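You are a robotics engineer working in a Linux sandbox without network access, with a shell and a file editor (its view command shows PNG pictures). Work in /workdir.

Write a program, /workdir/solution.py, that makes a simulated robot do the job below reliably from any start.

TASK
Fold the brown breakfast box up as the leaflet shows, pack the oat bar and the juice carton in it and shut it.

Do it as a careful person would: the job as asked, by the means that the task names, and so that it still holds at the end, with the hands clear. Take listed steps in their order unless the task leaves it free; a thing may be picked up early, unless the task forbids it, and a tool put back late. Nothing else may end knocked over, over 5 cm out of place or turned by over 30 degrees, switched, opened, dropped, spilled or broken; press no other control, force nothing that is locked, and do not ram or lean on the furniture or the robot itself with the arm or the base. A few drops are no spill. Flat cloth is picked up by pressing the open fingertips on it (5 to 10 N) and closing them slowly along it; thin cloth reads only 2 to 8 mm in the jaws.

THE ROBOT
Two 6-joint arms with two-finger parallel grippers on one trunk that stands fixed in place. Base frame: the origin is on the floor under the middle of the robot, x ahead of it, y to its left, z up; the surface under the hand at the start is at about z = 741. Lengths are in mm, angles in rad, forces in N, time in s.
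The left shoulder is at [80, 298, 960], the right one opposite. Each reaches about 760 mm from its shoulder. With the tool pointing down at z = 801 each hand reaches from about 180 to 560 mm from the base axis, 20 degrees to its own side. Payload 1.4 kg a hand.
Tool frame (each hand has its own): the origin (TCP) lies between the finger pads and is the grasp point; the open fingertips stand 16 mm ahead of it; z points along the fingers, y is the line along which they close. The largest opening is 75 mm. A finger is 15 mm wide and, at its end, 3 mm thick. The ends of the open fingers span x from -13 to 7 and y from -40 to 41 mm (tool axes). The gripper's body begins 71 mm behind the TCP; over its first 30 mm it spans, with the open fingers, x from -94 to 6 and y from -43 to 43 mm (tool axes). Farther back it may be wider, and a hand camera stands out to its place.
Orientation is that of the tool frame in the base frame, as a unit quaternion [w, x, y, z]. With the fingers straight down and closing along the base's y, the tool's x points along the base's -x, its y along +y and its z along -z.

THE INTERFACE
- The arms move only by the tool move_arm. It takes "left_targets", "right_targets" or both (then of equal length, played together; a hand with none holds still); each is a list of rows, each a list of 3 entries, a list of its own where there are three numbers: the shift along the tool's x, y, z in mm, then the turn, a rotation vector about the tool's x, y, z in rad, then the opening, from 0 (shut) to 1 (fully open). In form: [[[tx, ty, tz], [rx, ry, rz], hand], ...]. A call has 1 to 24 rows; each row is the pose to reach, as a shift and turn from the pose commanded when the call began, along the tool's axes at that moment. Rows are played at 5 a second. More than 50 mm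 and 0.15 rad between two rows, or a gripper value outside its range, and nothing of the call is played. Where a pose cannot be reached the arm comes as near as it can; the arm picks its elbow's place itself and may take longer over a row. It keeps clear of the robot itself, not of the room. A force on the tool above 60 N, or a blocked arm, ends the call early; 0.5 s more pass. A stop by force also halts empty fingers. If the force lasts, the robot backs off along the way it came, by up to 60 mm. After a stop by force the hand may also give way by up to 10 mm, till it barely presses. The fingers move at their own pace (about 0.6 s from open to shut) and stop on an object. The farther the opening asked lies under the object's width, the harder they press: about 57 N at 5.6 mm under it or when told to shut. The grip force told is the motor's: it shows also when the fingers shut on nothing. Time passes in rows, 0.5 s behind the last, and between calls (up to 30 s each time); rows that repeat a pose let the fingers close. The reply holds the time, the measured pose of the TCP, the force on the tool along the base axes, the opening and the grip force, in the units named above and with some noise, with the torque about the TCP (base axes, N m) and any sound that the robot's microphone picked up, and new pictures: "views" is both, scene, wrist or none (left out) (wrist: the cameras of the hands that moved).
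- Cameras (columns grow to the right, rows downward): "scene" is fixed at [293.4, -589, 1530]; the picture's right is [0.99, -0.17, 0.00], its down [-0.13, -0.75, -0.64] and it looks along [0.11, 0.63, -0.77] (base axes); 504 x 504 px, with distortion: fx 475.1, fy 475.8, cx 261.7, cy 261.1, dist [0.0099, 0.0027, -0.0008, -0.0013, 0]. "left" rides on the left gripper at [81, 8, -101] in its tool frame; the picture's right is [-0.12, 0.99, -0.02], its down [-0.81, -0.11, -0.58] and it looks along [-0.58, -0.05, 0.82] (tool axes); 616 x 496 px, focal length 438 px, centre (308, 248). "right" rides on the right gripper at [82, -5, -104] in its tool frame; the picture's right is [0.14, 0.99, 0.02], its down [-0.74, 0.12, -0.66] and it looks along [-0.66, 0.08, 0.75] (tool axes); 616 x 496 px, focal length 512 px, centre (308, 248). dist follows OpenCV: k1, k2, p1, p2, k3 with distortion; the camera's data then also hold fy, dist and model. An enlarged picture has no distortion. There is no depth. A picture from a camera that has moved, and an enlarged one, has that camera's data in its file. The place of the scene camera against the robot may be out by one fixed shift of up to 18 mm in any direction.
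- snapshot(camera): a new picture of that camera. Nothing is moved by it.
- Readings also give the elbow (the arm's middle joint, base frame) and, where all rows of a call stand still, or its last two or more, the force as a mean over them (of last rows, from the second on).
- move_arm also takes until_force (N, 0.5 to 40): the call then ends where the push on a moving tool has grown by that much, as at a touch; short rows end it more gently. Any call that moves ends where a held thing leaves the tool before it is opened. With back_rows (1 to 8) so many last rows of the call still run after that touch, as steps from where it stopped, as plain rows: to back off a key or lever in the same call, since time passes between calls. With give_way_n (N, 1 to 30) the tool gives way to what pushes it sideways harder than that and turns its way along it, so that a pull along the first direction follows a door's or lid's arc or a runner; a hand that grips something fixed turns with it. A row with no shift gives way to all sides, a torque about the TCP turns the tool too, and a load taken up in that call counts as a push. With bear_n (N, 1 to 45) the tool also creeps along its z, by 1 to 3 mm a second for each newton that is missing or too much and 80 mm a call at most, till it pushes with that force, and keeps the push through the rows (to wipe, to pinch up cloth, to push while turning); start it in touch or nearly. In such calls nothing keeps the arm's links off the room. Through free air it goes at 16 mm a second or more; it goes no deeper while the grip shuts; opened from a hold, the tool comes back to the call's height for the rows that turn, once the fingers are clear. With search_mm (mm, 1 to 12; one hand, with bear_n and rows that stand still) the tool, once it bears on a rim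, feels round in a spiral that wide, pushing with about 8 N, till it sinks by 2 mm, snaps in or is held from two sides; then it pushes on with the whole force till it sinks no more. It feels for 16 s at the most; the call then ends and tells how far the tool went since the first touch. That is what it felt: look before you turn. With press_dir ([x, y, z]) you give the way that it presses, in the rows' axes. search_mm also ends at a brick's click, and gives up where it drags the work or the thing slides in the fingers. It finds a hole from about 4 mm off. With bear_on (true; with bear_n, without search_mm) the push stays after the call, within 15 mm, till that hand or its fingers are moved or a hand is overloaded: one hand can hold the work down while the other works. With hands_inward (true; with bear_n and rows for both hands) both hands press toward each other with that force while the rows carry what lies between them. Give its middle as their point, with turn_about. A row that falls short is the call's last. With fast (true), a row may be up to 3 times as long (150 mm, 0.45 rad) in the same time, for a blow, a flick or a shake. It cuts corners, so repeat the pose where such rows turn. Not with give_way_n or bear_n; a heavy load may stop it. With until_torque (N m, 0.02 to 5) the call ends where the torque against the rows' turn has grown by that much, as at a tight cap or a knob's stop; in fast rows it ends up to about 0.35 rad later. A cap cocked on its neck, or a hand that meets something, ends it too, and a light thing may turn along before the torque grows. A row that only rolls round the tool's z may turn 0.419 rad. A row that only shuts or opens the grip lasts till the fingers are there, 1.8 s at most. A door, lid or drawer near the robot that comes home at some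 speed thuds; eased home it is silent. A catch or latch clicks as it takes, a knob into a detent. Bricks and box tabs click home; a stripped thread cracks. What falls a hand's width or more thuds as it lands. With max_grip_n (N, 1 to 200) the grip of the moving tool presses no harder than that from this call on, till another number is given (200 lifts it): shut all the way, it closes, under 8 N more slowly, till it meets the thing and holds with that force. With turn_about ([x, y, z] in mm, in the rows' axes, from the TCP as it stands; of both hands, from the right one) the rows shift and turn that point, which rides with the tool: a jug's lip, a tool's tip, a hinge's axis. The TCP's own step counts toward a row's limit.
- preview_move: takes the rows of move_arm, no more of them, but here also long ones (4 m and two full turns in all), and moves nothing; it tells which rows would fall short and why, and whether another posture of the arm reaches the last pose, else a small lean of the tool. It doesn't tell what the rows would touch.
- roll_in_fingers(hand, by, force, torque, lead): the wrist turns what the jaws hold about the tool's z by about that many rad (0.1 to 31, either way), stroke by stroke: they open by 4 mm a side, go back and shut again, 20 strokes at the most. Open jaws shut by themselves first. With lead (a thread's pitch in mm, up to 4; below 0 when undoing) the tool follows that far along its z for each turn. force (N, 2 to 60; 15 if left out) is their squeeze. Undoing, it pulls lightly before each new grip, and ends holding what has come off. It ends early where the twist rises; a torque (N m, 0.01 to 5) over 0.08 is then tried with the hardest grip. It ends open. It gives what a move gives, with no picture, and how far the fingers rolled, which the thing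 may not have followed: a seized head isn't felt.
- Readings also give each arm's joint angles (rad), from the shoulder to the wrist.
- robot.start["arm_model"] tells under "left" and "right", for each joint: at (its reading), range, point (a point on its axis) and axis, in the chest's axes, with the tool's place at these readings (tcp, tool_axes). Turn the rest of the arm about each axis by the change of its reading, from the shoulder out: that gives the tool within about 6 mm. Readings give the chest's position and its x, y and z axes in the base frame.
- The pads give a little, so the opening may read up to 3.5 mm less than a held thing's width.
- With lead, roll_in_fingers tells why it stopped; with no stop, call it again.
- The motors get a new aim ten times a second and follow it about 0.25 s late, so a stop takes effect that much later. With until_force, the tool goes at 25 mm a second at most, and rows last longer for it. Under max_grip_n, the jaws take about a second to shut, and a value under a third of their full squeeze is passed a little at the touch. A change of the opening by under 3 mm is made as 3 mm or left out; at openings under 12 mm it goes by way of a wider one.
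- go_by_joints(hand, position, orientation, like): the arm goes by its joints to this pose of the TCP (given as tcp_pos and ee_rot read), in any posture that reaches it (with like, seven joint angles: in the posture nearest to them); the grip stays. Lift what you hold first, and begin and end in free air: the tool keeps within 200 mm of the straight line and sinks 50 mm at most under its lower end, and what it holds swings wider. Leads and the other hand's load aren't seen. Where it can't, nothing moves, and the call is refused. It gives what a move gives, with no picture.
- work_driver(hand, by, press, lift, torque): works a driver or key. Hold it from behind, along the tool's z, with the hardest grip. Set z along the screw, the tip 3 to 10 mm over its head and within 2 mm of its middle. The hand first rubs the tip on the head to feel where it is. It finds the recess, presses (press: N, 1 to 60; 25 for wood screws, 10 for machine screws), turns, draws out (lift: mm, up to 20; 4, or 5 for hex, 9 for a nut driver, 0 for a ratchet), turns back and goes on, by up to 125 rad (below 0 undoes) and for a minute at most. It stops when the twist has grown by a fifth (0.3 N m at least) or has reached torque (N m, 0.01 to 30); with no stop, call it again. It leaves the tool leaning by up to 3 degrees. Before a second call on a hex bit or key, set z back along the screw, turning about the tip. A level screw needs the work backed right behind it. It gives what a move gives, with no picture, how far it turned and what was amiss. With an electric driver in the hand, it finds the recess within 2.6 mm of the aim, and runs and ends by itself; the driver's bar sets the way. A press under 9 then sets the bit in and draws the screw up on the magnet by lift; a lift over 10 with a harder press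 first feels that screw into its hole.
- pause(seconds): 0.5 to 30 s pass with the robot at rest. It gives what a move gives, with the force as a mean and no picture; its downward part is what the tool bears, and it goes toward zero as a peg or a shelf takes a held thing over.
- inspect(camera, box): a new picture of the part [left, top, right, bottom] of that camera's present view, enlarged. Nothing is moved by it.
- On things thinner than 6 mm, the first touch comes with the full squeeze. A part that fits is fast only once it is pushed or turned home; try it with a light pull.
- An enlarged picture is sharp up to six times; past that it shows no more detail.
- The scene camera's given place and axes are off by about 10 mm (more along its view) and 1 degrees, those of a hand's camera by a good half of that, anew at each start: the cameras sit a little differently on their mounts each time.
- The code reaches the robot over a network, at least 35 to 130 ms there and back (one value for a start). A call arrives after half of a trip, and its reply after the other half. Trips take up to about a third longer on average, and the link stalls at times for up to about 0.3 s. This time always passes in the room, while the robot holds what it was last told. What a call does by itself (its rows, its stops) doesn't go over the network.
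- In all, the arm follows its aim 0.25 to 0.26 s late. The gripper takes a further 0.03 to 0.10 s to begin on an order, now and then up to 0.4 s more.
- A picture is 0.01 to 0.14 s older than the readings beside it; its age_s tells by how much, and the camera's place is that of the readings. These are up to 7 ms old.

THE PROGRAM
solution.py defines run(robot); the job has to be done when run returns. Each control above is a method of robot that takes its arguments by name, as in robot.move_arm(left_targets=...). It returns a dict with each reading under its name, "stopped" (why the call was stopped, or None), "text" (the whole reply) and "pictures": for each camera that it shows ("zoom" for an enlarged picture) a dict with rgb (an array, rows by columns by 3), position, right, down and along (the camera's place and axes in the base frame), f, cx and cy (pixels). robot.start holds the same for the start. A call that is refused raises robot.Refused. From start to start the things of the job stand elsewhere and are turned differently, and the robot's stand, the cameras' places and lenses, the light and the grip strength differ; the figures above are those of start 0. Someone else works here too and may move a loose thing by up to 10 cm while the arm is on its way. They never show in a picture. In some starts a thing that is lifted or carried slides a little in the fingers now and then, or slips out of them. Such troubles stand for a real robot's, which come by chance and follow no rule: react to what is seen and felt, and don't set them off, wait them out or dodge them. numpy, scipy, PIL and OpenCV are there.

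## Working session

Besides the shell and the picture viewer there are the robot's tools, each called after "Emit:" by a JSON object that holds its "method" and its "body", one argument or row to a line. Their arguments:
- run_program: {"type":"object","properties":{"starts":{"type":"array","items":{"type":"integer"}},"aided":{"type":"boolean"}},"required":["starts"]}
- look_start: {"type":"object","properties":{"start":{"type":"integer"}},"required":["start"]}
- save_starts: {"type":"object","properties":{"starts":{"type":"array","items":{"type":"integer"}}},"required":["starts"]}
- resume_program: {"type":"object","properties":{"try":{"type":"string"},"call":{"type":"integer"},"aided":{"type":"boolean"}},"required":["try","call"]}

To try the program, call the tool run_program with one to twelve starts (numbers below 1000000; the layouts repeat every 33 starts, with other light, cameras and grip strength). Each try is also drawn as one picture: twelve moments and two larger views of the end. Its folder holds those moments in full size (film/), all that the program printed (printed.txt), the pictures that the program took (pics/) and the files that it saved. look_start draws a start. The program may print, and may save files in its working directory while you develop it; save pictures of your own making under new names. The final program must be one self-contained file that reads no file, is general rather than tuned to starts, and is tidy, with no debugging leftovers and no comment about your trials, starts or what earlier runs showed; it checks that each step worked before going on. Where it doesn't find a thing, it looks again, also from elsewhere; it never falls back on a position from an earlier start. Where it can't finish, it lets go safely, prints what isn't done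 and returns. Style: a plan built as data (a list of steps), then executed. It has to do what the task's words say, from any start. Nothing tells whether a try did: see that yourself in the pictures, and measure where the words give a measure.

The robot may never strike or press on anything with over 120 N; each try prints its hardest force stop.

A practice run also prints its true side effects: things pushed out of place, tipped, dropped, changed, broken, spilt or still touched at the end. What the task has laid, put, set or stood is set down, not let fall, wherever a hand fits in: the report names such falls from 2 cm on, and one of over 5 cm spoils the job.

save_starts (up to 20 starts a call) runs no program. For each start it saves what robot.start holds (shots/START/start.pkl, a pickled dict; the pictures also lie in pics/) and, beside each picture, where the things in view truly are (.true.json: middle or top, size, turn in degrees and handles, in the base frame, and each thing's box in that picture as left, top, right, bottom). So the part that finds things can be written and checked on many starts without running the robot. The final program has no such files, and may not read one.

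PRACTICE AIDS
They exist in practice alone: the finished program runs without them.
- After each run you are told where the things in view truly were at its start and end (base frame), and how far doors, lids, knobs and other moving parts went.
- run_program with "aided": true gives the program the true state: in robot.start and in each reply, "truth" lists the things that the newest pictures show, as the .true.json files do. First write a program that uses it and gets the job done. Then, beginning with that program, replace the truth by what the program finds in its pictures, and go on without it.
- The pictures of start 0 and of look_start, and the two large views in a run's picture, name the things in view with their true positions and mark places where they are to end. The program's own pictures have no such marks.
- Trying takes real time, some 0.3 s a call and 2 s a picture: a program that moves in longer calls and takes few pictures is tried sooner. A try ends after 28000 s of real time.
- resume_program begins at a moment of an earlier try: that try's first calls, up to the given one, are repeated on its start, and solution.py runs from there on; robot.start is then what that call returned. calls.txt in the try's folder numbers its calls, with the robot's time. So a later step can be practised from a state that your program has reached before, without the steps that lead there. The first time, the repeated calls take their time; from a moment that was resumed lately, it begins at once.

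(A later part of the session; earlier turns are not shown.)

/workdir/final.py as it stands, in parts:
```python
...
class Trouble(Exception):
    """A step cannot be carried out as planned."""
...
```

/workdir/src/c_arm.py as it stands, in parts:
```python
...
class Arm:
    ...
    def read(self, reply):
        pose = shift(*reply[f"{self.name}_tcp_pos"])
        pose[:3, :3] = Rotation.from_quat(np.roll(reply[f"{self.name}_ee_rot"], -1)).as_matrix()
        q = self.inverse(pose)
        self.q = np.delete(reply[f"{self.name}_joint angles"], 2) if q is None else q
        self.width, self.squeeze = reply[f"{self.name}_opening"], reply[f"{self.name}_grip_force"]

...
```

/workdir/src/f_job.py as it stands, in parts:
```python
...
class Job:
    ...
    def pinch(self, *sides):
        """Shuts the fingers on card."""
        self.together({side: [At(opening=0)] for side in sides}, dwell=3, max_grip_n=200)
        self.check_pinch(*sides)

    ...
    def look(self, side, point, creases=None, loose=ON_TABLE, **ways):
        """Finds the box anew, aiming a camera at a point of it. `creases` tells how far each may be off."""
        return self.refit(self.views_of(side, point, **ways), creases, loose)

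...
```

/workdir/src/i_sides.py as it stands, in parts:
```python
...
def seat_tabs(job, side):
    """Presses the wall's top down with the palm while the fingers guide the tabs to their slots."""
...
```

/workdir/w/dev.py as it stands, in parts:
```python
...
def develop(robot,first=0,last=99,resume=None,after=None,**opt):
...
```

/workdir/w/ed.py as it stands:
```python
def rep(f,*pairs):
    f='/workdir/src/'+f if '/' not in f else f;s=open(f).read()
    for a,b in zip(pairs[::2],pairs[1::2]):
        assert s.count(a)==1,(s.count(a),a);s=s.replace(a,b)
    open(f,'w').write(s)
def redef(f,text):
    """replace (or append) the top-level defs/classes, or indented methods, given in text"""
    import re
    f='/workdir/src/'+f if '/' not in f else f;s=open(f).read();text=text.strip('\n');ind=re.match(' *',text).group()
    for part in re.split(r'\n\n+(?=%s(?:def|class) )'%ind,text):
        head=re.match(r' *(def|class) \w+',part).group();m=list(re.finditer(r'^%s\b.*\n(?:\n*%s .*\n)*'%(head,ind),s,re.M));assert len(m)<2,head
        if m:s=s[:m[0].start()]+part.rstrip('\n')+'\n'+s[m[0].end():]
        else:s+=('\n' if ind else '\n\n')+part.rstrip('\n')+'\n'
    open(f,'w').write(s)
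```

```bash
cd /workdir && python - <<'E'
exec(open('w/ed.py').read())
redef('src/i_sides.py','''def seat_tabs(job, side):
    """Squeezes the wall so that its tabs stand over their slots, then eases the grip and presses them in with the palm."""
    at = partial(astride, side)
    job.pinch(side)
    job.go(side, At(opening=15), at(32, 15), at(21, 15), speed=25)
    for push in (18, 20, 22, 25, 28, 30):
        job.go(side, at(21, None, 3), at(21, 0, 3), dwell=4)
        job.go(side, at(21, 0, push), dwell=12, max_grip_n=3)
        job.go(side, at(21, 14, push), dwell=6, max_grip_n=200)
        if job.rig.clicks >= 2:
            break
    job.go(side, at(21, None), at(21, 24), At(), at(110, 24), speed=80)
    job.look(side, (60 * side, 0, 30))
    if job.rig.clicks < 2:
        raise Trouble("the tabs did not click")
''')
E
sed -n '/^def seat_tabs/,/^def close_side/p' src/i_sides.py; cat src/k_lid.py; mkdir -p bak/s13 && cp src/*.py bak/s13/
cat > solution.py <<'E'
exec(open('/workdir/w/dev.py').read())
def run(robot):develop(robot)
E
```

```text
def seat_tabs(job, side):
    """Squeezes the wall so that its tabs stand over their slots, then eases the grip and presses them in with the palm."""
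    at = partial(astride, side)
    job.pinch(side)
    job.go(side, At(opening=15), at(32, 15), at(21, 15), speed=25)
    for push in (18, 20, 22, 25, 28, 30):
        job.go(side, at(21, None, 3), at(21, 0, 3), dwell=4)
        job.go(side, at(21, 0, push), dwell=12, max_grip_n=3)
        job.go(side, at(21, 14, push), dwell=6, max_grip_n=200)
        if job.rig.clicks >= 2:
            break
    job.go(side, at(21, None), at(21, 24), At(), at(110, 24), speed=80)
    job.look(side, (60 * side, 0, 30))
    if job.rig.clicks < 2:
        raise Trouble("the tabs did not click")


def close_side_wall(job, side):


# ----------------------------------------------------------------------------------- the lid

WINGS = {side: f"{name} wing" for side, name in NAMES.items()}
LOW_WRIST = 35   # a hand on a wing comes in under the flap with its wrist this low,
HIGH_WRIST = 47  # and lowers the lid with it this high, which keeps its camera off the table


def fold_flap(job):
    """Pinches the tuck flap on the upright lid and bends it forward."""
    def grip(flap, out=0):
        upright = shift(30, 66.5, 240) @ aim(0, 0, 50) @ shift(z=-out)
        return swung("flap", angles["back wall"], angles["lid"], flap) @ inv(swung("flap", 90)) @ upright

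    angles = job.box.angles
    hold_side_wall(job, -1, 450, 110, -115)
    job.look(1, (60, 66, 170), {"lid": 3, "flap": 4}, ways=[(0, 0, 45)])
    job.reach(1, grip(angles["flap"], 70), 50)
    job.go(1, grip(angles["flap"]))
    job.pinch(1)
    job.go(1, *map(grip, np.linspace(angles["flap"], 92, 7)), speed=80)
    job.rig.call("pause", seconds=3)
    job.go(1, *map(grip, (75, 60, 45)), speed=80)
    job.let_go(1)
    angles["flap"] = 42
    job.look(1, (60, 50, 170), {"lid": 3, "flap": 10}, ways=[(0, 0, 45)])
    if angles["flap"] < 25:
        raise Trouble("the flap is not folded")


def fold_wings(job):
    """Both hands fold the wings and lower the lid till they are between the side walls; one then presses it on."""
    def grip(side, lid, wing, out=0, wrist=HIGH_WRIST):
        fold = swung(WINGS[side], angles["back wall"], lid, wing)
        return fold @ mirrored(side, edge_grip(146, 214, wrist, wrist - 90)) @ shift(z=-out)

    def both(lid, wing, push=(0, 0), wrist=HIGH_WRIST):
        """Takes the lid and both wings from where they are to these angles."""
        stages = {side: np.linspace((angles["lid"], angles[name], push[0]), (lid, wing, push[1]), 5)
                  for side, name in WINGS.items()}
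        job.together({side: [At(grip(side, *stage[:2], 0, wrist), force=-stage[2] * Z) for stage in stages[side]]
                      for side in NAMES}, speed=70)
        angles.update({"lid": lid, **dict.fromkeys(WINGS.values(), wing)})

    def leaving(side):
        return [At(), At(opening=14), At(), At(), grip(side, 38, 88, 35), shift(45 * side, 0, 20) @ grip(side, 33, 75, 35)]

    def on_flap(lid, push=0, off=0):
        point = apply(swung("flap", angles["back wall"], lid, angles["flap"]), (35, 281, -2 - off))
        return At(shift(*point) @ aim(-60, -30, 35), 0, -push * Z)

    angles, (distance, angle) = job.box.angles, apart(job.box.pose, job.stand_at(430, 5, -90))
    if angles["lid"] < 15 and (distance > 45 or angle > 8):
        set_box_down(job)
    views = [view for side in NAMES for view in job.views_of(side, (70 * side, 66, 110), [(0, 0, 30)])]
    job.refit(views, dict.fromkeys(("lid", "flap", *WINGS.values()), 3))
    for side, name in WINGS.items():
        job.approach(side, grip(side, angles["lid"], angles[name], 70, LOW_WRIST), 40)
    job.together({side: [grip(side, angles["lid"], angles[name], 0, LOW_WRIST)] for side, name in WINGS.items()})
    job.pinch(*NAMES)
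    both(angles["lid"], 50, wrist=LOW_WRIST)
    job.box.pose = job.stand_at(452, 10, -89)
    both(angles["lid"], 93, wrist=LOW_WRIST)
    job.together({side: [At(opening=9)] for side in NAMES}, dwell=2)
    job.together({side: [grip(side, angles["lid"], 93)] for side in NAMES}, dwell=2)
    job.pinch(*NAMES)
    both(34, 93, (2, 4.5))
    both(40, 91, (4.5, 5))
    job.check_pinch(*NAMES)
    angles.update({"lid": 38, **dict.fromkeys(WINGS.values(), 88)})
    job.together({1: leaving(1), -1: [At(force=-6 * Z)]}, speed=80)
    job.reach(1, on_flap(38, off=35).pose, 0)
    job.go(1, on_flap(38), speed=50)
    job.together({-1: leaving(-1), 1: [on_flap(42, 4)]}, speed=80)
    job.go(1, *[on_flap(lid, 3) for lid in (47, 51, 55)], speed=40)
    job.rig.call("pause", seconds=8)
    job.go(1, on_flap(52, 1), on_flap(45), on_flap(40, off=30), speed=40)
    angles["lid"] = 42
    look_at_lid(job, dict.fromkeys(WINGS.values(), 10))
    if angles["lid"] < 27 or min(angles[name] for name in WINGS.values()) < 45:
        raise Trouble("the wings are not between the side walls")
    angles.update(dict.fromkeys(WINGS.values(), 88))


def look_at_lid(job, creases=()):
    views = [view for side in NAMES for view in job.views_of(side, (20 * side, -10, 70))]
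    return job.refit(views, {"lid": 10, "flap": 15, **dict(creases)})


def flap_is_in(job):
    _, y, z = apply(folded(job.box.angles)["flap"], (0, 328, 0))
    return job.box.angles["lid"] > 80 or y > -76 and z < 66


def lift_lid(job):
    """Raises a lid whose flap has come down before the front wall, with a fingertip under its corner."""
    def under(lid, out=0):
        point = apply(swung("lid", angles["back wall"], lid), (80, 263, 22))
        return shift(*point) @ rz(-87 - heading(job.box.pose)) @ aim(190, 0, 70) @ shift(z=-out)

    angles = job.box.angles
    job.approach(1, under(angles["lid"], 60), 0)
    job.go(1, under(angles["lid"], 22), speed=50)
    job.rig.settle(job.arms[1])
    job.go(1, *map(under, np.linspace(angles["lid"], 34, 6)), under(36, 60), speed=40)
    angles["lid"] = 42
    look_at_lid(job)
    if angles["lid"] > 56:
        raise Trouble("the lid does not come up again")


def tuck_flap(job):
    """One finger bends the flap under the half-shut lid; the other then takes the lid down with it.

    The left hand backs the box meanwhile.
    """
    def on_flap(lid, flap, push=0):
        point = apply(swung("flap", angles["back wall"], lid, flap), (10, 301, 0))
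        opening = np.interp(flap, (90, 120), (FULL, 56))
        return one_finger(point, rx(8) @ aim(0, 0, 27), -Y, opening, push * unit((10, 66.5, 70) - point))

    def on_lid(lid, tilt, opening, push, down):
        point = apply(swung("lid", angles["back wall"], lid), (10, 220, 0))
        return one_finger(point, rx(tilt) @ aim(0, 0, 27), Y, opening, push * Y - down * Z)

    def behind(y, out=0):
        return shift(10, y, 50) @ aim(190, 185, 61) @ shift(z=-out)

    def press(at):
        job.together({1: [at], -1: [At(force=-at.force * Y)]}, speed=50, dwell=1)
        for arm in job.arms.values():
            arm.insist()

    angles = job.box.angles
    if flap_is_in(job):
        return
    if angles["lid"] > 53:
        lift_lid(job)
    lid, flap = angles["lid"], angles["flap"]
    job.approach(-1, behind(96, 60), 0)
    job.go(-1, behind(96), behind(82), speed=50)
    job.approach(1, shift(0, -10, 35) @ on_flap(lid, flap).pose, FULL)
    for angle, bend in zip(np.linspace(lid, 46, 7), np.linspace(flap, 118, 7)):
        press(on_flap(angle, bend, min((bend - flap) / 10, 5)))
    for stage in ((49, 8, 45, 4, 4), (56, 15, 44, 2, 5.5), (63, 22, 44, 1, 6), (70, 27, 44, 1, 6.5), (71, 27, 44, 1, 6.5)):
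        press(on_lid(*stage))
    for stage in ((72, 21, 52, 0, 6.5), (75, 10, 66, 0, 6.5), (83, 5, FULL, 0, 8), (90, 5, FULL, 0, 10)):
        press(on_lid(*stage))
    for arm in job.arms.values():
        arm.relax()
    job.together({1: [At(), shift(z=60) @ on_lid(90, 5, FULL, 0, 0).pose], -1: [behind(96), behind(96, 60)]}, speed=80)
    angles.update({"lid": 86, "flap": 93})
    look_at_lid(job)
    if not flap_is_in(job):
        raise Trouble("the flap is not in the box")


def press_lid(job):
    def on_lid(lid, push=0, off=0):
        point = apply(swung("lid", angles["back wall"], lid), (0, 250, -2.5 - off))
        return At(shift(*point) @ rx(15) @ aim(-90), 60, -push * Z)

    angles = job.box.angles
    tuck_flap(job)
    job.rest(-1)
    job.approach(1, on_lid(angles["lid"], off=30).pose, 60)
    job.go(1, *map(on_lid, np.linspace(angles["lid"], 91, 4), (0, 2, 3, 4)), on_lid(91, 12), speed=35)
    job.rig.call("pause", seconds=10)
    ajar = job.miss(1)[2] > 10
    job.go(1, on_lid(91), on_lid(91, off=60))
    angles.update({"lid": 90, "flap": 90})
    look_at_lid(job)
    if ajar or angles["lid"] <= 80:
        raise Trouble("the lid does not stay shut")


def set_box_down(job):
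    hold_side_wall(job, -1, 410, 0, -90)
    job.let_go(-1, 30, 90)
```

Emit:
{"method": "run_program", "body": {
  "starts": [104,105,106,107,110,115,116,117,118,133,135,109],
  "aided": true
}}

```text
start 104: the program ran to its end; ended at 1265 s after 568 calls; force stops 0; side effects: none; picture: runs/174_start104/film.png
truly, at the start (base frame, mm): brown breakfast box middle [298.0, 51.0, 751.0], turned -116.0 degrees; oat bar middle [338.0, 349.0, 758.0], turned 143.0 degrees; brown breakfast box inside top [302.0, 49.0, 752.0], turned -116.0 degrees; juice carton middle [374.0, -335.0, 764.0], turned 155.0 degrees; brown breakfast box right outer wall middle [236.0, -78.0, 751.0], turned to 0.0 degrees (shut 90.0, open 0.0); brown breakfast box right wall top middle [219.0, -112.0, 751.0], turned to 0.0 degrees (shut 90.0, open 0.0); brown breakfast box right back ear middle [329.0, -114.0, 751.0], turned to 0.0 degrees (shut 90.0, open 0.0); brown breakfast box right inner wall middle [203.0, -146.0, 751.0], turned to 0.0 degrees (shut 90.0, open 0.0); brown breakfast box back wall middle [389.0, 7.0, 751.0], turned to -0.0 degrees (shut 90.0, open 0.0); brown breakfast box front wall middle [207.0, 94.0, 751.0], turned to 0.0 degrees (shut 90.0, open 0.0); brown breakfast box right lid wing middle [426.0, -148.0, 751.0], turned to 0.0 degrees (shut 90.0, open 0.0); brown breakfast box lid middle [479.0, -37.0, 751.0], turned to 0.0 degrees (shut 90.0, open 0.0); brown breakfast box left outer wall middle [360.0, 179.0, 751.0], turned to 0.0 degrees (shut 90.0, open 0.0); brown breakfast box left back ear middle [447.0, 129.0, 751.0], turned to 0.0 degrees (shut 90.0, open 0.0); brown breakfast box left front ear middle [267.0, 216.0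, 751.0], turned to -0.0 degrees (shut 90.0, open 0.0); brown breakfast box tuck flap middle [565.0, -78.0, 751.0], turned to -0.0 degrees (shut 90.0, open 0.0)
truly, at the end (base frame, mm): brown breakfast box right wall top middle [458.0, -97.0, 820.0], turned to 85.6 degrees (shut 90.0, open 0.0); brown breakfast box left wall top middle [437.0, 112.0, 820.0], turned to 86.9 degrees (shut 90.0, open 0.0); brown breakfast box right lid wing middle [458.0, -89.0, 791.0], turned to 89.1 degrees (shut 90.0, open 0.0); brown breakfast box right inner wall middle [458.0, -93.0, 786.0], turned to 93.8 degrees (shut 90.0, open 0.0); brown breakfast box right outer wall middle [459.0, -100.0, 785.0], turned to 89.6 degrees (shut 90.0, open 0.0); brown breakfast box left lid wing middle [438.0, 105.0, 791.0], turned to 89.1 degrees (shut 90.0, open 0.0); brown breakfast box left front ear middle [401.0, 109.0, 784.0], turned to 89.6 degrees (shut 90.0, open 0.0); brown breakfast box lid middle [448.0, 8.0, 817.0], turned to 91.0 degrees (shut 90.0, open 0.0); brown breakfast box left inner wall middle [438.0, 109.0, 786.0], turned to 92.5 degrees (shut 90.0, open 0.0); brown breakfast box left outer wall middle [437.0, 116.0, 785.0], turned to 89.6 degrees (shut 90.0, open 0.0); brown breakfast box front wall middle [381.0, 1.0, 785.0], turned to 89.3 degrees (shut 90.0, open 0.0); brown breakfast box tuck flap middle [384.0, 1.0, 784.0], turned to 88.6 degrees (shut 90.0, open 0.0); brown breakfast box back wall middle [513.0, 14.0, 785.0], turned to 91.0 degrees (shut 90.0, open 0.0); leaflet middle [784.0, 40.0, 882.0], turned -92.0 degrees
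truly, parts that move: brown breakfast box right outer wall turns from 90 (shut) to 0 (open) degrees: 0 at the start, -2.3 to 90.4 on the way, 89.6 at the end; brown breakfast box right wall top turns from 90 (shut) to 0 (open) degrees: 0 at the start, 0 to 99 on the way, 85.6 at the end; brown breakfast box right back ear turns from 90 (shut) to 0 (open) degrees: 0 at the start, 0 to 147.7 on the way, 89.6 at the end; brown breakfast box right inner wall turns from 90 (shut) to 0 (open) degrees: 0 at the start, 0 to 111.4 on the way, 93.8 at the end; brown breakfast box back wall turns from 90 (shut) to 0 (open) degrees: -0 at the start, -0 to 95.7 on the way, 91 at the end; brown breakfast box front wall turns from 90 (shut) to 0 (open) degrees: 0 at the start, -0.5 to 161.3 on the way, 89.3 at the end; brown breakfast box right lid wing turns from 90 (shut) to 0 (open) degrees: 0 at the start, -0.4 to 92.3 on the way, 89.1 at the end; brown breakfast box lid turns from 90 (shut) to 0 (open) degrees: 0 at the start, -4.5 to 91 on the way, 91 at the end
done 2133s

start 105: the program ran to its end; ended at 1387 s after 607 calls; force stops 0; side effects: none; picture: runs/174_start105/film.png
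truly, at the start (base frame, mm): brown breakfast box middle [405.0, 51.0, 734.0], turned -86.0 degrees; oat bar middle [398.0, 422.0, 742.0], turned -111.0 degrees; brown breakfast box inside top [409.0, 51.0, 735.0], turned -86.0 degrees; juice carton middle [639.0, -189.0, 748.0], turned -176.0 degrees; brown breakfast box left front ear middle [297.0, 179.0, 734.0], turned to -0.0 degrees (shut 90.0, open 0.0); brown breakfast box left outer wall middle [396.0, 194.0, 734.0], turned to 0.0 degrees (shut 90.0, open 0.0); brown breakfast box left wall top middle [393.0, 232.0, 734.0], turned to 0.0 degrees (shut 90.0, open 0.0); brown breakfast box left inner wall middle [391.0, 269.0, 734.0], turned to 0.0 degrees (shut 90.0, open 0.0); brown breakfast box left back ear middle [496.0, 192.0, 734.0], turned to 0.0 degrees (shut 90.0, open 0.0); brown breakfast box front wall middle [304.0, 45.0, 734.0], turned to 0.0 degrees (shut 90.0, open 0.0); brown breakfast box back wall middle [506.0, 57.0, 734.0], turned to -0.0 degrees (shut 90.0, open 0.0); brown breakfast box left lid wing middle [598.0, 186.0, 734.0], turned to 0.0 degrees (shut 90.0, open 0.0); brown breakfast box right front ear middle [314.0, -90.0, 734.0], turned to -0.0 degrees (shut 90.0, open 0.0); brown breakfast box lid middle [605.0, 64.0, 734.0], turned to 0.0 degrees (shut 90.0, open 0.0); brown breakfast box right outer wall middle [414.0, -92.0, 734.0], turned to 0.0 degrees (shut 90.0, open 0.0); brown breakfast box right inner wall middle [418.0, -167.0, 734.0], turned to 0.0 degrees (shut 90.0, open 0.0)
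truly, at the end (base frame, mm): brown breakfast box left wall top middle [444.0, 109.0, 803.0], turned to 82.4 degrees (shut 90.0, open 0.0); brown breakfast box left lid wing middle [445.0, 101.0, 775.0], turned to 89.1 degrees (shut 90.0, open 0.0); brown breakfast box right wall top middle [467.0, -100.0, 804.0], turned to 81.9 degrees (shut 90.0, open 0.0); brown breakfast box left inner wall middle [444.0, 105.0, 770.0], turned to 96.9 degrees (shut 90.0, open 0.0); brown breakfast box left outer wall middle [444.0, 113.0, 769.0], turned to 89.6 degrees (shut 90.0, open 0.0); brown breakfast box lid middle [456.0, 5.0, 801.0], turned to 91.0 degrees (shut 90.0, open 0.0); brown breakfast box right lid wing middle [466.0, -92.0, 775.0], turned to 89.1 degrees (shut 90.0, open 0.0); brown breakfast box right inner wall middle [467.0, -96.0, 770.0], turned to 97.4 degrees (shut 90.0, open 0.0); brown breakfast box right front ear middle [430.0, -104.0, 768.0], turned to 89.6 degrees (shut 90.0, open 0.0); brown breakfast box right outer wall middle [467.0, -103.0, 769.0], turned to 89.7 degrees (shut 90.0, open 0.0); brown breakfast box front wall middle [389.0, -3.0, 768.0], turned to 89.3 degrees (shut 90.0, open 0.0); brown breakfast box tuck flap middle [392.0, -2.0, 767.0], turned to 88.7 degrees (shut 90.0, open 0.0); brown breakfast box back wall middle [521.0, 12.0, 769.0], turned to 91.1 degrees (shut 90.0, open 0.0)
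truly, parts that move: brown breakfast box left front ear turns from 90 (shut) to 0 (open) degrees: -0 at the start, -55.9 to 144 on the way, 89.6 at the end; brown breakfast box left outer wall turns from 90 (shut) to 0 (open) degrees: 0 at the start, -0.7 to 90.3 on the way, 89.6 at the end; brown breakfast box left wall top turns from 90 (shut) to 0 (open) degrees: 0 at the start, -0.1 to 99.6 on the way, 82.4 at the end; brown breakfast box left inner wall turns from 90 (shut) to 0 (open) degrees: 0 at the start, 0 to 109.6 on the way, 96.9 at the end; brown breakfast box left back ear turns from 90 (shut) to 0 (open) degrees: 0 at the start, -3.9 to 143.4 on the way, 89.6 at the end; brown breakfast box front wall turns from 90 (shut) to 0 (open) degrees: 0 at the start, -2.4 to 156.4 on the way, 89.3 at the end; brown breakfast box back wall turns from 90 (shut) to 0 (open) degrees: -0 at the start, -0 to 96.8 on the way, 91.1 at the end; brown breakfast box left lid wing turns from 90 (shut) to 0 (open) degrees: 0 at the start, 0 to 92.3 on the way, 89.1 at the end
done 2280s

start 106: the program ran to its end; ended at 1831 s after 798 calls; force stops 0; side effects: none; picture: runs/174_start106/film.png
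truly, at the start (base frame, mm): brown breakfast box middle [358.0, 55.0, 732.0], turned -47.0 degrees; oat bar middle [328.0, 465.0, 740.0], turned 43.0 degrees; brown breakfast box inside top [361.0, 58.0, 734.0], turned -47.0 degrees; juice carton middle [452.0, -328.0, 746.0], turned 37.0 degrees; brown breakfast box right front ear middle [376.0, -112.0, 732.0], turned to -0.0 degrees (shut 90.0, open 0.0); brown breakfast box front wall middle [284.0, -13.0, 732.0], turned to 0.0 degrees (shut 90.0, open 0.0); brown breakfast box right outer wall middle [455.0, -50.0, 732.0], turned to 0.0 degrees (shut 90.0, open 0.0); brown breakfast box left back ear middle [340.0, 222.0, 732.0], turned to 0.0 degrees (shut 90.0, open 0.0); brown breakfast box right wall top middle [481.0, -78.0, 732.0], turned to 0.0 degrees (shut 90.0, open 0.0); brown breakfast box left wall top middle [236.0, 188.0, 732.0], turned to 0.0 degrees (shut 90.0, open 0.0); brown breakfast box left outer wall middle [261.0, 160.0, 732.0], turned to 0.0 degrees (shut 90.0, open 0.0); brown breakfast box left inner wall middle [211.0, 216.0, 732.0], turned to 0.0 degrees (shut 90.0, open 0.0); brown breakfast box right inner wall middle [506.0, -105.0, 732.0], turned to 0.0 degrees (shut 90.0, open 0.0); brown breakfast box left lid wing middle [423.0, 282.0, 732.0], turned to 0.0 degrees (shut 90.0, open 0.0); brown breakfast box left front ear middle [194.0, 87.0, 732.0], turned to -0.0 degrees (shut 90.0, open 0.0); brown breakfast box back wall middle [433.0, 124.0, 732.0], turned to -0.0 degrees (shut 90.0, open 0.0)
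truly, at the end (base frame, mm): brown breakfast box left wall top middle [429.0, 111.0, 802.0], turned to 87.3 degrees (shut 90.0, open 0.0); brown breakfast box right wall top middle [435.0, -100.0, 802.0], turned to 88.0 degrees (shut 90.0, open 0.0); brown breakfast box left front ear middle [391.0, 109.0, 767.0], turned to 89.6 degrees (shut 90.0, open 0.0); brown breakfast box left lid wing middle [429.0, 103.0, 773.0], turned to 89.1 degrees (shut 90.0, open 0.0); brown breakfast box left outer wall middle [429.0, 114.0, 767.0], turned to 89.6 degrees (shut 90.0, open 0.0); brown breakfast box left inner wall middle [429.0, 107.0, 768.0], turned to 92.1 degrees (shut 90.0, open 0.0); brown breakfast box lid middle [432.0, 5.0, 799.0], turned to 91.0 degrees (shut 90.0, open 0.0); brown breakfast box right lid wing middle [435.0, -92.0, 773.0], turned to 89.1 degrees (shut 90.0, open 0.0); brown breakfast box right inner wall middle [435.0, -96.0, 768.0], turned to 91.5 degrees (shut 90.0, open 0.0); brown breakfast box right outer wall middle [435.0, -103.0, 767.0], turned to 89.6 degrees (shut 90.0, open 0.0); brown breakfast box right front ear middle [340.0, -115.0, 764.0], turned to -65.5 degrees (shut 90.0, open 0.0); brown breakfast box front wall middle [364.0, 3.0, 767.0], turned to 86.8 degrees (shut 90.0, open 0.0); brown breakfast box tuck flap middle [368.0, 4.0, 766.0], turned to 88.6 degrees (shut 90.0, open 0.0); brown breakfast box back wall middle [498.0, 7.0, 767.0], turned to 91.1 degrees (shut 90.0, open 0.0); leaflet middle [800.0, 100.0, 864.0], turned -84.0 degrees
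truly, parts that move: brown breakfast box right front ear turns from 90 (shut) to 0 (open) degrees: -0 at the start, -77.1 to 51.4 on the way, -65.5 at the end; brown breakfast box front wall turns from 90 (shut) to 0 (open) degrees: 0 at the start, -0.6 to 162.1 on the way, 86.8 at the end; brown breakfast box right outer wall turns from 90 (shut) to 0 (open) degrees: 0 at the start, -0.1 to 90.3 on the way, 89.6 at the end; brown breakfast box left back ear turns from 90 (shut) to 0 (open) degrees: 0 at the start, -3.6 to 142.7 on the way, 89.6 at the end; brown breakfast box right wall top turns from 90 (shut) to 0 (open) degrees: 0 at the start, -0.2 to 95.4 on the way, 88 at the end; brown breakfast box left wall top turns from 90 (shut) to 0 (open) degrees: 0 at the start, 0 to 98.5 on the way, 87.3 at the end; brown breakfast box left outer wall turns from 90 (shut) to 0 (open) degrees: 0 at the start, -1 to 90.4 on the way, 89.6 at the end; brown breakfast box left inner wall turns from 90 (shut) to 0 (open) degrees: 0 at the start, 0 to 107 on the way, 92.1 at the end
Could not find the things and calibrate (attempt 1): a pose was out of reach.
Could not fold the right front ear in (attempt 1): the ear does not stay folded.
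Could not roll the right side wall over its ears (attempt 1): a pose was out of reach.
done 2884s

start 107: the program ran to its end; ended at 1382 s after 634 calls; force stops 0; side effects: none; picture: runs/174_start107/film.png
truly, at the start (base frame, mm): brown breakfast box middle [368.0, 199.0, 748.0], turned -149.0 degrees; oat bar middle [274.0, 440.0, 756.0], turned -49.0 degrees; brown breakfast box inside top [370.0, 196.0, 750.0], turned -149.0 degrees; juice carton middle [326.0, -316.0, 761.0], turned -115.0 degrees; brown breakfast box front wall middle [316.0, 285.0, 748.0], turned to 0.0 degrees (shut 90.0, open 0.0); brown breakfast box right front ear middle [201.0, 214.0, 748.0], turned to -0.0 degrees (shut 90.0, open 0.0); brown breakfast box right outer wall middle [246.0, 125.0, 748.0], turned to 0.0 degrees (shut 90.0, open 0.0); brown breakfast box left front ear middle [432.0, 354.0, 748.0], turned to -0.0 degrees (shut 90.0, open 0.0); brown breakfast box right wall top middle [214.0, 105.0, 748.0], turned to 0.0 degrees (shut 90.0, open 0.0); brown breakfast box right inner wall middle [182.0, 86.0, 748.0], turned to 0.0 degrees (shut 90.0, open 0.0); brown breakfast box left outer wall middle [490.0, 273.0, 748.0], turned to 0.0 degrees (shut 90.0, open 0.0); brown breakfast box back wall middle [421.0, 113.0, 748.0], turned to -0.0 degrees (shut 90.0, open 0.0); brown breakfast box right back ear middle [305.0, 44.0, 748.0], turned to 0.0 degrees (shut 90.0, open 0.0); brown breakfast box left wall top middle [523.0, 293.0, 748.0], turned to 0.0 degrees (shut 90.0, open 0.0); brown breakfast box left inner wall middle [555.0, 312.0, 748.0], turned to 0.0 degrees (shut 90.0, open 0.0); brown breakfast box left back ear middle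 [535.0, 184.0, 748.0], turned to 0.0 degrees (shut 90.0, open 0.0)
truly, at the end (base frame, mm): brown breakfast box left wall top middle [427.0, 108.0, 817.0], turned to 87.0 degrees (shut 90.0, open 0.0); brown breakfast box right wall top middle [446.0, -102.0, 818.0], turned to 80.1 degrees (shut 90.0, open 0.0); brown breakfast box left lid wing middle [428.0, 100.0, 789.0], turned to 89.1 degrees (shut 90.0, open 0.0); brown breakfast box left inner wall middle [428.0, 104.0, 783.0], turned to 92.4 degrees (shut 90.0, open 0.0); brown breakfast box left outer wall middle [427.0, 111.0, 783.0], turned to 89.6 degrees (shut 90.0, open 0.0); brown breakfast box lid middle [437.0, 3.0, 815.0], turned to 91.0 degrees (shut 90.0, open 0.0); brown breakfast box right lid wing middle [445.0, -94.0, 789.0], turned to 89.2 degrees (shut 90.0, open 0.0); brown breakfast box right front ear middle [409.0, -105.0, 782.0], turned to 89.6 degrees (shut 90.0, open 0.0); brown breakfast box right inner wall middle [445.0, -98.0, 784.0], turned to 99.2 degrees (shut 90.0, open 0.0); brown breakfast box right outer wall middle [446.0, -105.0, 783.0], turned to 89.7 degrees (shut 90.0, open 0.0); brown breakfast box front wall middle [370.0, -3.0, 782.0], turned to 89.3 degrees (shut 90.0, open 0.0); brown breakfast box tuck flap middle [373.0, -2.0, 781.0], turned to 88.6 degrees (shut 90.0, open 0.0); brown breakfast box back wall middle [502.0, 9.0, 783.0], turned to 91.0 degrees (shut 90.0, open 0.0); leaflet middle [746.0, -19.0, 879.0], turned -92.0 degrees
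truly, parts that move: brown breakfast box front wall turns from 90 (shut) to 0 (open) degrees: 0 at the start, -0.3 to 161.9 on the way, 89.3 at the end; brown breakfast box right front ear turns from 90 (shut) to 0 (open) degrees: -0 at the start, -76.3 to 140.2 on the way, 89.6 at the end; brown breakfast box right outer wall turns from 90 (shut) to 0 (open) degrees: 0 at the start, -0.1 to 90.4 on the way, 89.7 at the end; brown breakfast box left front ear turns from 90 (shut) to 0 (open) degrees: -0 at the start, -76.3 to 144.7 on the way, 89.6 at the end; brown breakfast box right wall top turns from 90 (shut) to 0 (open) degrees: 0 at the start, 0 to 94 on the way, 80.1 at the end; brown breakfast box right inner wall turns from 90 (shut) to 0 (open) degrees: 0 at the start, 0 to 110.3 on the way, 99.2 at the end; brown breakfast box left outer wall turns from 90 (shut) to 0 (open) degrees: 0 at the start, -1 to 90.3 on the way, 89.6 at the end; brown breakfast box back wall turns from 90 (shut) to 0 (open) degrees: -0 at the start, -0 to 95.7 on the way, 91 at the end
done 2253s

start 110: the program ran to its end; ended at 1505 s after 672 calls; force stops 0; side effects: none; picture: runs/174_start110/film.png
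truly, at the start (base frame, mm): brown breakfast box middle [428.0, 145.0, 748.0], turned -69.0 degrees; oat bar middle [471.0, 478.0, 756.0], turned 58.0 degrees; brown breakfast box inside top [432.0, 146.0, 750.0], turned -69.0 degrees; juice carton middle [371.0, -181.0, 762.0], turned 116.0 degrees; brown breakfast box right front ear middle [383.0, -17.0, 748.0], turned to -0.0 degrees (shut 90.0, open 0.0); brown breakfast box left inner wall middle [351.0, 349.0, 748.0], turned to 0.0 degrees (shut 90.0, open 0.0); brown breakfast box front wall middle [334.0, 109.0, 748.0], turned to 0.0 degrees (shut 90.0, open 0.0); brown breakfast box left wall top middle [364.0, 314.0, 748.0], turned to 0.0 degrees (shut 90.0, open 0.0); brown breakfast box left outer wall middle [377.0, 279.0, 748.0], turned to 0.0 degrees (shut 90.0, open 0.0); brown breakfast box left front ear middle [287.0, 236.0, 748.0], turned to -0.0 degrees (shut 90.0, open 0.0); brown breakfast box left back ear middle [473.0, 307.0, 748.0], turned to 0.0 degrees (shut 90.0, open 0.0); brown breakfast box right outer wall middle [479.0, 11.0, 748.0], turned to 0.0 degrees (shut 90.0, open 0.0); brown breakfast box right wall top middle [492.0, -24.0, 748.0], turned to 0.0 degrees (shut 90.0, open 0.0); brown breakfast box right inner wall middle [506.0, -59.0, 748.0], turned to 0.0 degrees (shut 90.0, open 0.0); brown breakfast box left lid wing middle [573.0, 332.0, 748.0], turned to 0.0 degrees (shut 90.0, open 0.0); brown breakfast box back wall middle [523.0, 181.0, 748.0], turned to -0.0 degrees (shut 90.0, open 0.0)
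truly, at the end (base frame, mm): brown breakfast box right wall top middle [444.0, -95.0, 818.0], turned to 83.4 degrees (shut 90.0, open 0.0); brown breakfast box left wall top middle [441.0, 115.0, 817.0], turned to 84.2 degrees (shut 90.0, open 0.0); brown breakfast box right lid wing middle [444.0, -87.0, 789.0], turned to 89.1 degrees (shut 90.0, open 0.0); brown breakfast box right front ear middle [408.0, -96.0, 782.0], turned to 89.6 degrees (shut 90.0, open 0.0); brown breakfast box left lid wing middle [441.0, 108.0, 789.0], turned to 89.1 degrees (shut 90.0, open 0.0); brown breakfast box lid middle [443.0, 10.0, 815.0], turned to 90.9 degrees (shut 90.0, open 0.0); brown breakfast box right inner wall middle [444.0, -91.0, 784.0], turned to 95.9 degrees (shut 90.0, open 0.0); brown breakfast box right outer wall middle [444.0, -98.0, 783.0], turned to 89.6 degrees (shut 90.0, open 0.0); brown breakfast box left inner wall middle [441.0, 112.0, 784.0], turned to 95.2 degrees (shut 90.0, open 0.0); brown breakfast box left outer wall middle [441.0, 119.0, 783.0], turned to 89.6 degrees (shut 90.0, open 0.0); brown breakfast box left front ear middle [404.0, 115.0, 782.0], turned to 89.6 degrees (shut 90.0, open 0.0); brown breakfast box front wall middle [376.0, 9.0, 782.0], turned to 89.2 degrees (shut 90.0, open 0.0); brown breakfast box tuck flap middle [379.0, 9.0, 781.0], turned to 88.7 degrees (shut 90.0, open 0.0); brown breakfast box back wall middle [508.0, 11.0, 783.0], turned to 91.1 degrees (shut 90.0, open 0.0)
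truly, parts that move: brown breakfast box right front ear turns from 90 (shut) to 0 (open) degrees: -0 at the start, -76.8 to 141.8 on the way, 89.6 at the end; brown breakfast box left inner wall turns from 90 (shut) to 0 (open) degrees: 0 at the start, -0.1 to 110 on the way, 95.2 at the end; brown breakfast box front wall turns from 90 (shut) to 0 (open) degrees: 0 at the start, -0.9 to 162 on the way, 89.2 at the end; brown breakfast box left wall top turns from 90 (shut) to 0 (open) degrees: 0 at the start, -0.1 to 98.7 on the way, 84.2 at the end; brown breakfast box left outer wall turns from 90 (shut) to 0 (open) degrees: 0 at the start, -0.7 to 90.3 on the way, 89.6 at the end; brown breakfast box left front ear turns from 90 (shut) to 0 (open) degrees: -0 at the start, -76.8 to 143.9 on the way, 89.6 at the end; brown breakfast box left back ear turns from 90 (shut) to 0 (open) degrees: 0 at the start, -1.1 to 145.6 on the way, 89.6 at the end; brown breakfast box right outer wall turns from 90 (shut) to 0 (open) degrees: 0 at the start, -0.6 to 90.4 on the way, 89.6 at the end
done 2372s

start 115: the program ran to its end; ended at 1319 s after 602 calls; force stops 0; side effects: none; picture: runs/174_start115/film.png
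truly, at the start (base frame, mm): brown breakfast box middle [339.0, -93.0, 733.0], turned -90.0 degrees; oat bar middle [369.0, 262.0, 740.0], turned -113.0 degrees; brown breakfast box inside top [343.0, -93.0, 734.0], turned -90.0 degrees; juice carton middle [493.0, -380.0, 747.0], turned 143.0 degrees; brown breakfast box left outer wall middle [338.0, 50.0, 733.0], turned to 0.0 degrees (shut 90.0, open 0.0); brown breakfast box left wall top middle [338.0, 88.0, 733.0], turned to 0.0 degrees (shut 90.0, open 0.0); brown breakfast box left inner wall middle [337.0, 125.0, 733.0], turned to 0.0 degrees (shut 90.0, open 0.0); brown breakfast box left front ear middle [238.0, 41.0, 733.0], turned to -0.0 degrees (shut 90.0, open 0.0); brown breakfast box left back ear middle [438.0, 43.0, 733.0], turned to 0.0 degrees (shut 90.0, open 0.0); brown breakfast box front wall middle [238.0, -94.0, 733.0], turned to 0.0 degrees (shut 90.0, open 0.0); brown breakfast box back wall middle [440.0, -92.0, 733.0], turned to -0.0 degrees (shut 90.0, open 0.0); brown breakfast box left lid wing middle [540.0, 31.0, 733.0], turned to 0.0 degrees (shut 90.0, open 0.0); brown breakfast box lid middle [540.0, -92.0, 733.0], turned to -0.0 degrees (shut 90.0, open 0.0); brown breakfast box right inner wall middle [341.0, -311.0, 733.0], turned to 0.0 degrees (shut 90.0, open 0.0); brown breakfast box right outer wall middle [340.0, -236.0, 733.0], turned to 0.0 degrees (shut 90.0, open 0.0); brown breakfast box right front ear middle [241.0, -229.0, 733.0], turned to -0.0 degrees (shut 90.0, open 0.0)
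truly, at the end (base frame, mm): brown breakfast box left wall top middle [440.0, 119.0, 802.0], turned to 86.9 degrees (shut 90.0, open 0.0); brown breakfast box right wall top middle [444.0, -91.0, 802.0], turned to 85.5 degrees (shut 90.0, open 0.0); brown breakfast box left lid wing middle [440.0, 111.0, 773.0], turned to 89.1 degrees (shut 90.0, open 0.0); brown breakfast box left front ear middle [403.0, 118.0, 766.0], turned to 89.6 degrees (shut 90.0, open 0.0); brown breakfast box left inner wall middle [440.0, 115.0, 768.0], turned to 92.5 degrees (shut 90.0, open 0.0); brown breakfast box left outer wall middle [440.0, 122.0, 767.0], turned to 89.6 degrees (shut 90.0, open 0.0); brown breakfast box lid middle [442.0, 14.0, 799.0], turned to 90.9 degrees (shut 90.0, open 0.0); brown breakfast box right lid wing middle [444.0, -83.0, 773.0], turned to 89.1 degrees (shut 90.0, open 0.0); brown breakfast box right front ear middle [407.0, -92.0, 766.0], turned to 89.6 degrees (shut 90.0, open 0.0); brown breakfast box right inner wall middle [444.0, -87.0, 768.0], turned to 93.9 degrees (shut 90.0, open 0.0); brown breakfast box right outer wall middle [444.0, -95.0, 767.0], turned to 89.6 degrees (shut 90.0, open 0.0); brown breakfast box front wall middle [375.0, 13.0, 767.0], turned to 89.2 degrees (shut 90.0, open 0.0); brown breakfast box tuck flap middle [378.0, 13.0, 766.0], turned to 88.7 degrees (shut 90.0, open 0.0); brown breakfast box back wall middle [508.0, 15.0, 767.0], turned to 91.1 degrees (shut 90.0, open 0.0); leaflet middle [790.0, -153.0, 864.0], turned -95.0 degrees
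truly, parts that move: brown breakfast box left outer wall turns from 90 (shut) to 0 (open) degrees: 0 at the start, -1.3 to 90.3 on the way, 89.6 at the end; brown breakfast box left wall top turns from 90 (shut) to 0 (open) degrees: 0 at the start, 0 to 99.6 on the way, 86.9 at the end; brown breakfast box left inner wall turns from 90 (shut) to 0 (open) degrees: 0 at the start, 0 to 108.4 on the way, 92.5 at the end; brown breakfast box left front ear turns from 90 (shut) to 0 (open) degrees: -0 at the start, -76.4 to 143.9 on the way, 89.6 at the end; brown breakfast box left back ear turns from 90 (shut) to 0 (open) degrees: 0 at the start, -0.9 to 146.7 on the way, 89.6 at the end; brown breakfast box front wall turns from 90 (shut) to 0 (open) degrees: 0 at the start, -1.1 to 161.9 on the way, 89.2 at the end; brown breakfast box back wall turns from 90 (shut) to 0 (open) degrees: -0 at the start, -0.1 to 94.8 on the way, 91.1 at the end; brown breakfast box left lid wing turns from 90 (shut) to 0 (open) degrees: 0 at the start, 0 to 94.8 on the way, 89.1 at the end
done 2246s

start 116: the program ran to its end; ended at 1314 s after 583 calls; force stops 0; side effects: none; picture: runs/174_start116/film.png
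truly, at the start (base frame, mm): brown breakfast box middle [303.0, -57.0, 742.0], turned -92.0 degrees; oat bar middle [318.0, 307.0, 750.0], turned 170.0 degrees; brown breakfast box inside top [307.0, -57.0, 744.0], turned -92.0 degrees; juice carton middle [439.0, -327.0, 757.0], turned 2.0 degrees; brown breakfast box left outer wall middle [309.0, 86.0, 742.0], turned to 0.0 degrees (shut 90.0, open 0.0); brown breakfast box left front ear middle [209.0, 82.0, 742.0], turned to -0.0 degrees (shut 90.0, open 0.0); brown breakfast box left wall top middle [310.0, 124.0, 742.0], turned to 0.0 degrees (shut 90.0, open 0.0); brown breakfast box left inner wall middle [311.0, 161.0, 742.0], turned to 0.0 degrees (shut 90.0, open 0.0); brown breakfast box left back ear middle [408.0, 75.0, 742.0], turned to 0.0 degrees (shut 90.0, open 0.0); brown breakfast box front wall middle [203.0, -53.0, 742.0], turned to 0.0 degrees (shut 90.0, open 0.0); brown breakfast box back wall middle [405.0, -60.0, 742.0], turned to -0.0 degrees (shut 90.0, open 0.0); brown breakfast box right inner wall middle [296.0, -275.0, 742.0], turned to 0.0 degrees (shut 90.0, open 0.0); brown breakfast box right wall top middle [297.0, -237.0, 742.0], turned to 0.0 degrees (shut 90.0, open 0.0); brown breakfast box left lid wing middle [509.0, 59.0, 742.0], turned to 0.0 degrees (shut 90.0, open 0.0); brown breakfast box right front ear middle [199.0, -188.0, 742.0], turned to -0.0 degrees (shut 90.0, open 0.0); brown breakfast box lid middle [504.0, -64.0, 742.0], turned to -0.0 degrees (shut 90.0, open 0.0)
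truly, at the end (base frame, mm): brown breakfast box left wall top middle [436.0, 116.0, 812.0], turned to 84.6 degrees (shut 90.0, open 0.0); brown breakfast box right wall top middle [441.0, -94.0, 811.0], turned to 87.2 degrees (shut 90.0, open 0.0); brown breakfast box left lid wing middle [436.0, 109.0, 783.0], turned to 89.1 degrees (shut 90.0, open 0.0); brown breakfast box left inner wall middle [436.0, 113.0, 778.0], turned to 94.8 degrees (shut 90.0, open 0.0); brown breakfast box left outer wall middle [436.0, 120.0, 777.0], turned to 89.6 degrees (shut 90.0, open 0.0); brown breakfast box lid middle [439.0, 11.0, 809.0], turned to 91.0 degrees (shut 90.0, open 0.0); brown breakfast box right lid wing middle [441.0, -86.0, 783.0], turned to 89.1 degrees (shut 90.0, open 0.0); brown breakfast box right inner wall middle [441.0, -90.0, 778.0], turned to 92.2 degrees (shut 90.0, open 0.0); brown breakfast box right outer wall middle [441.0, -97.0, 777.0], turned to 89.6 degrees (shut 90.0, open 0.0); brown breakfast box right front ear middle [404.0, -95.0, 776.0], turned to 89.6 degrees (shut 90.0, open 0.0); brown breakfast box front wall middle [371.0, 10.0, 776.0], turned to 89.3 degrees (shut 90.0, open 0.0); brown breakfast box tuck flap middle [375.0, 10.0, 775.0], turned to 88.6 degrees (shut 90.0, open 0.0); brown breakfast box back wall middle [504.0, 13.0, 777.0], turned to 91.0 degrees (shut 90.0, open 0.0); leaflet middle [758.0, -65.0, 873.0], turned -93.0 degrees
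truly, parts that move: brown breakfast box left outer wall turns from 90 (shut) to 0 (open) degrees: 0 at the start, -1.1 to 90.3 on the way, 89.6 at the end; brown breakfast box left front ear turns from 90 (shut) to 0 (open) degrees: -0 at the start, -76.4 to 145.6 on the way, 89.6 at the end; brown breakfast box left wall top turns from 90 (shut) to 0 (open) degrees: 0 at the start, 0 to 99.6 on the way, 84.6 at the end; brown breakfast box left inner wall turns from 90 (shut) to 0 (open) degrees: 0 at the start, 0 to 111.4 on the way, 94.8 at the end; brown breakfast box left back ear turns from 90 (shut) to 0 (open) degrees: 0 at the start, -1.2 to 144.7 on the way, 89.6 at the end; brown breakfast box front wall turns from 90 (shut) to 0 (open) degrees: 0 at the start, -1.1 to 161.9 on the way, 89.3 at the end; brown breakfast box back wall turns from 90 (shut) to 0 (open) degrees: -0 at the start, -0 to 95.2 on the way, 91 at the end; brown breakfast box right inner wall turns from 90 (shut) to 0 (open) degrees: 0 at the start, 0 to 111.9 on the way, 92.2 at the end
done 2218s

start 117: the program ran to its end; ended at 1351 s after 598 calls; force stops 0; side effects: none; picture: runs/174_start117/film.png
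truly, at the start (base frame, mm): brown breakfast box middle [359.0, 132.0, 740.0], turned -102.0 degrees; oat bar middle [291.0, 489.0, 748.0], turned -36.0 degrees; brown breakfast box inside top [363.0, 132.0, 742.0], turned -102.0 degrees; juice carton middle [449.0, -300.0, 755.0], turned -154.0 degrees; brown breakfast box left outer wall middle [390.0, 272.0, 740.0], turned to 0.0 degrees (shut 90.0, open 0.0); brown breakfast box left wall top middle [398.0, 309.0, 740.0], turned to 0.0 degrees (shut 90.0, open 0.0); brown breakfast box left front ear middle [291.0, 286.0, 740.0], turned to -0.0 degrees (shut 90.0, open 0.0); brown breakfast box left inner wall middle [406.0, 345.0, 740.0], turned to 0.0 degrees (shut 90.0, open 0.0); brown breakfast box left back ear middle [486.0, 243.0, 740.0], turned to 0.0 degrees (shut 90.0, open 0.0); brown breakfast box front wall middle [261.0, 154.0, 740.0], turned to 0.0 degrees (shut 90.0, open 0.0); brown breakfast box back wall middle [458.0, 111.0, 740.0], turned to -0.0 degrees (shut 90.0, open 0.0); brown breakfast box left lid wing middle [582.0, 209.0, 740.0], turned to 0.0 degrees (shut 90.0, open 0.0); brown breakfast box lid middle [555.0, 89.0, 740.0], turned to -0.0 degrees (shut 90.0, open 0.0); brown breakfast box right front ear middle [233.0, 22.0, 740.0], turned to -0.0 degrees (shut 90.0, open 0.0); brown breakfast box right outer wall middle [328.0, -7.0, 740.0], turned to 0.0 degrees (shut 90.0, open 0.0); brown breakfast box right back ear middle [427.0, -21.0, 740.0], turned to 0.0 degrees (shut 90.0, open 0.0)
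truly, at the end (base frame, mm): brown breakfast box left wall top middle [430.0, 114.0, 809.0], turned to 87.0 degrees (shut 90.0, open 0.0); brown breakfast box right wall top middle [439.0, -96.0, 809.0], turned to 86.9 degrees (shut 90.0, open 0.0); brown breakfast box left lid wing middle [430.0, 107.0, 781.0], turned to 89.1 degrees (shut 90.0, open 0.0); brown breakfast box right lid wing middle [439.0, -88.0, 781.0], turned to 89.1 degrees (shut 90.0, open 0.0); brown breakfast box left outer wall middle [429.0, 118.0, 775.0], turned to 89.6 degrees (shut 90.0, open 0.0); brown breakfast box left inner wall middle [430.0, 111.0, 775.0], turned to 92.4 degrees (shut 90.0, open 0.0); brown breakfast box right outer wall middle [439.0, -99.0, 775.0], turned to 89.6 degrees (shut 90.0, open 0.0); brown breakfast box right inner wall middle [439.0, -92.0, 775.0], turned to 92.5 degrees (shut 90.0, open 0.0); brown breakfast box lid middle [435.0, 9.0, 807.0], turned to 90.9 degrees (shut 90.0, open 0.0); brown breakfast box front wall middle [368.0, 6.0, 774.0], turned to 89.2 degrees (shut 90.0, open 0.0); brown breakfast box tuck flap middle [371.0, 6.0, 773.0], turned to 88.7 degrees (shut 90.0, open 0.0); brown breakfast box back wall middle [500.0, 12.0, 775.0], turned to 91.1 degrees (shut 90.0, open 0.0); leaflet middle [807.0, 110.0, 871.0], turned -87.0 degrees
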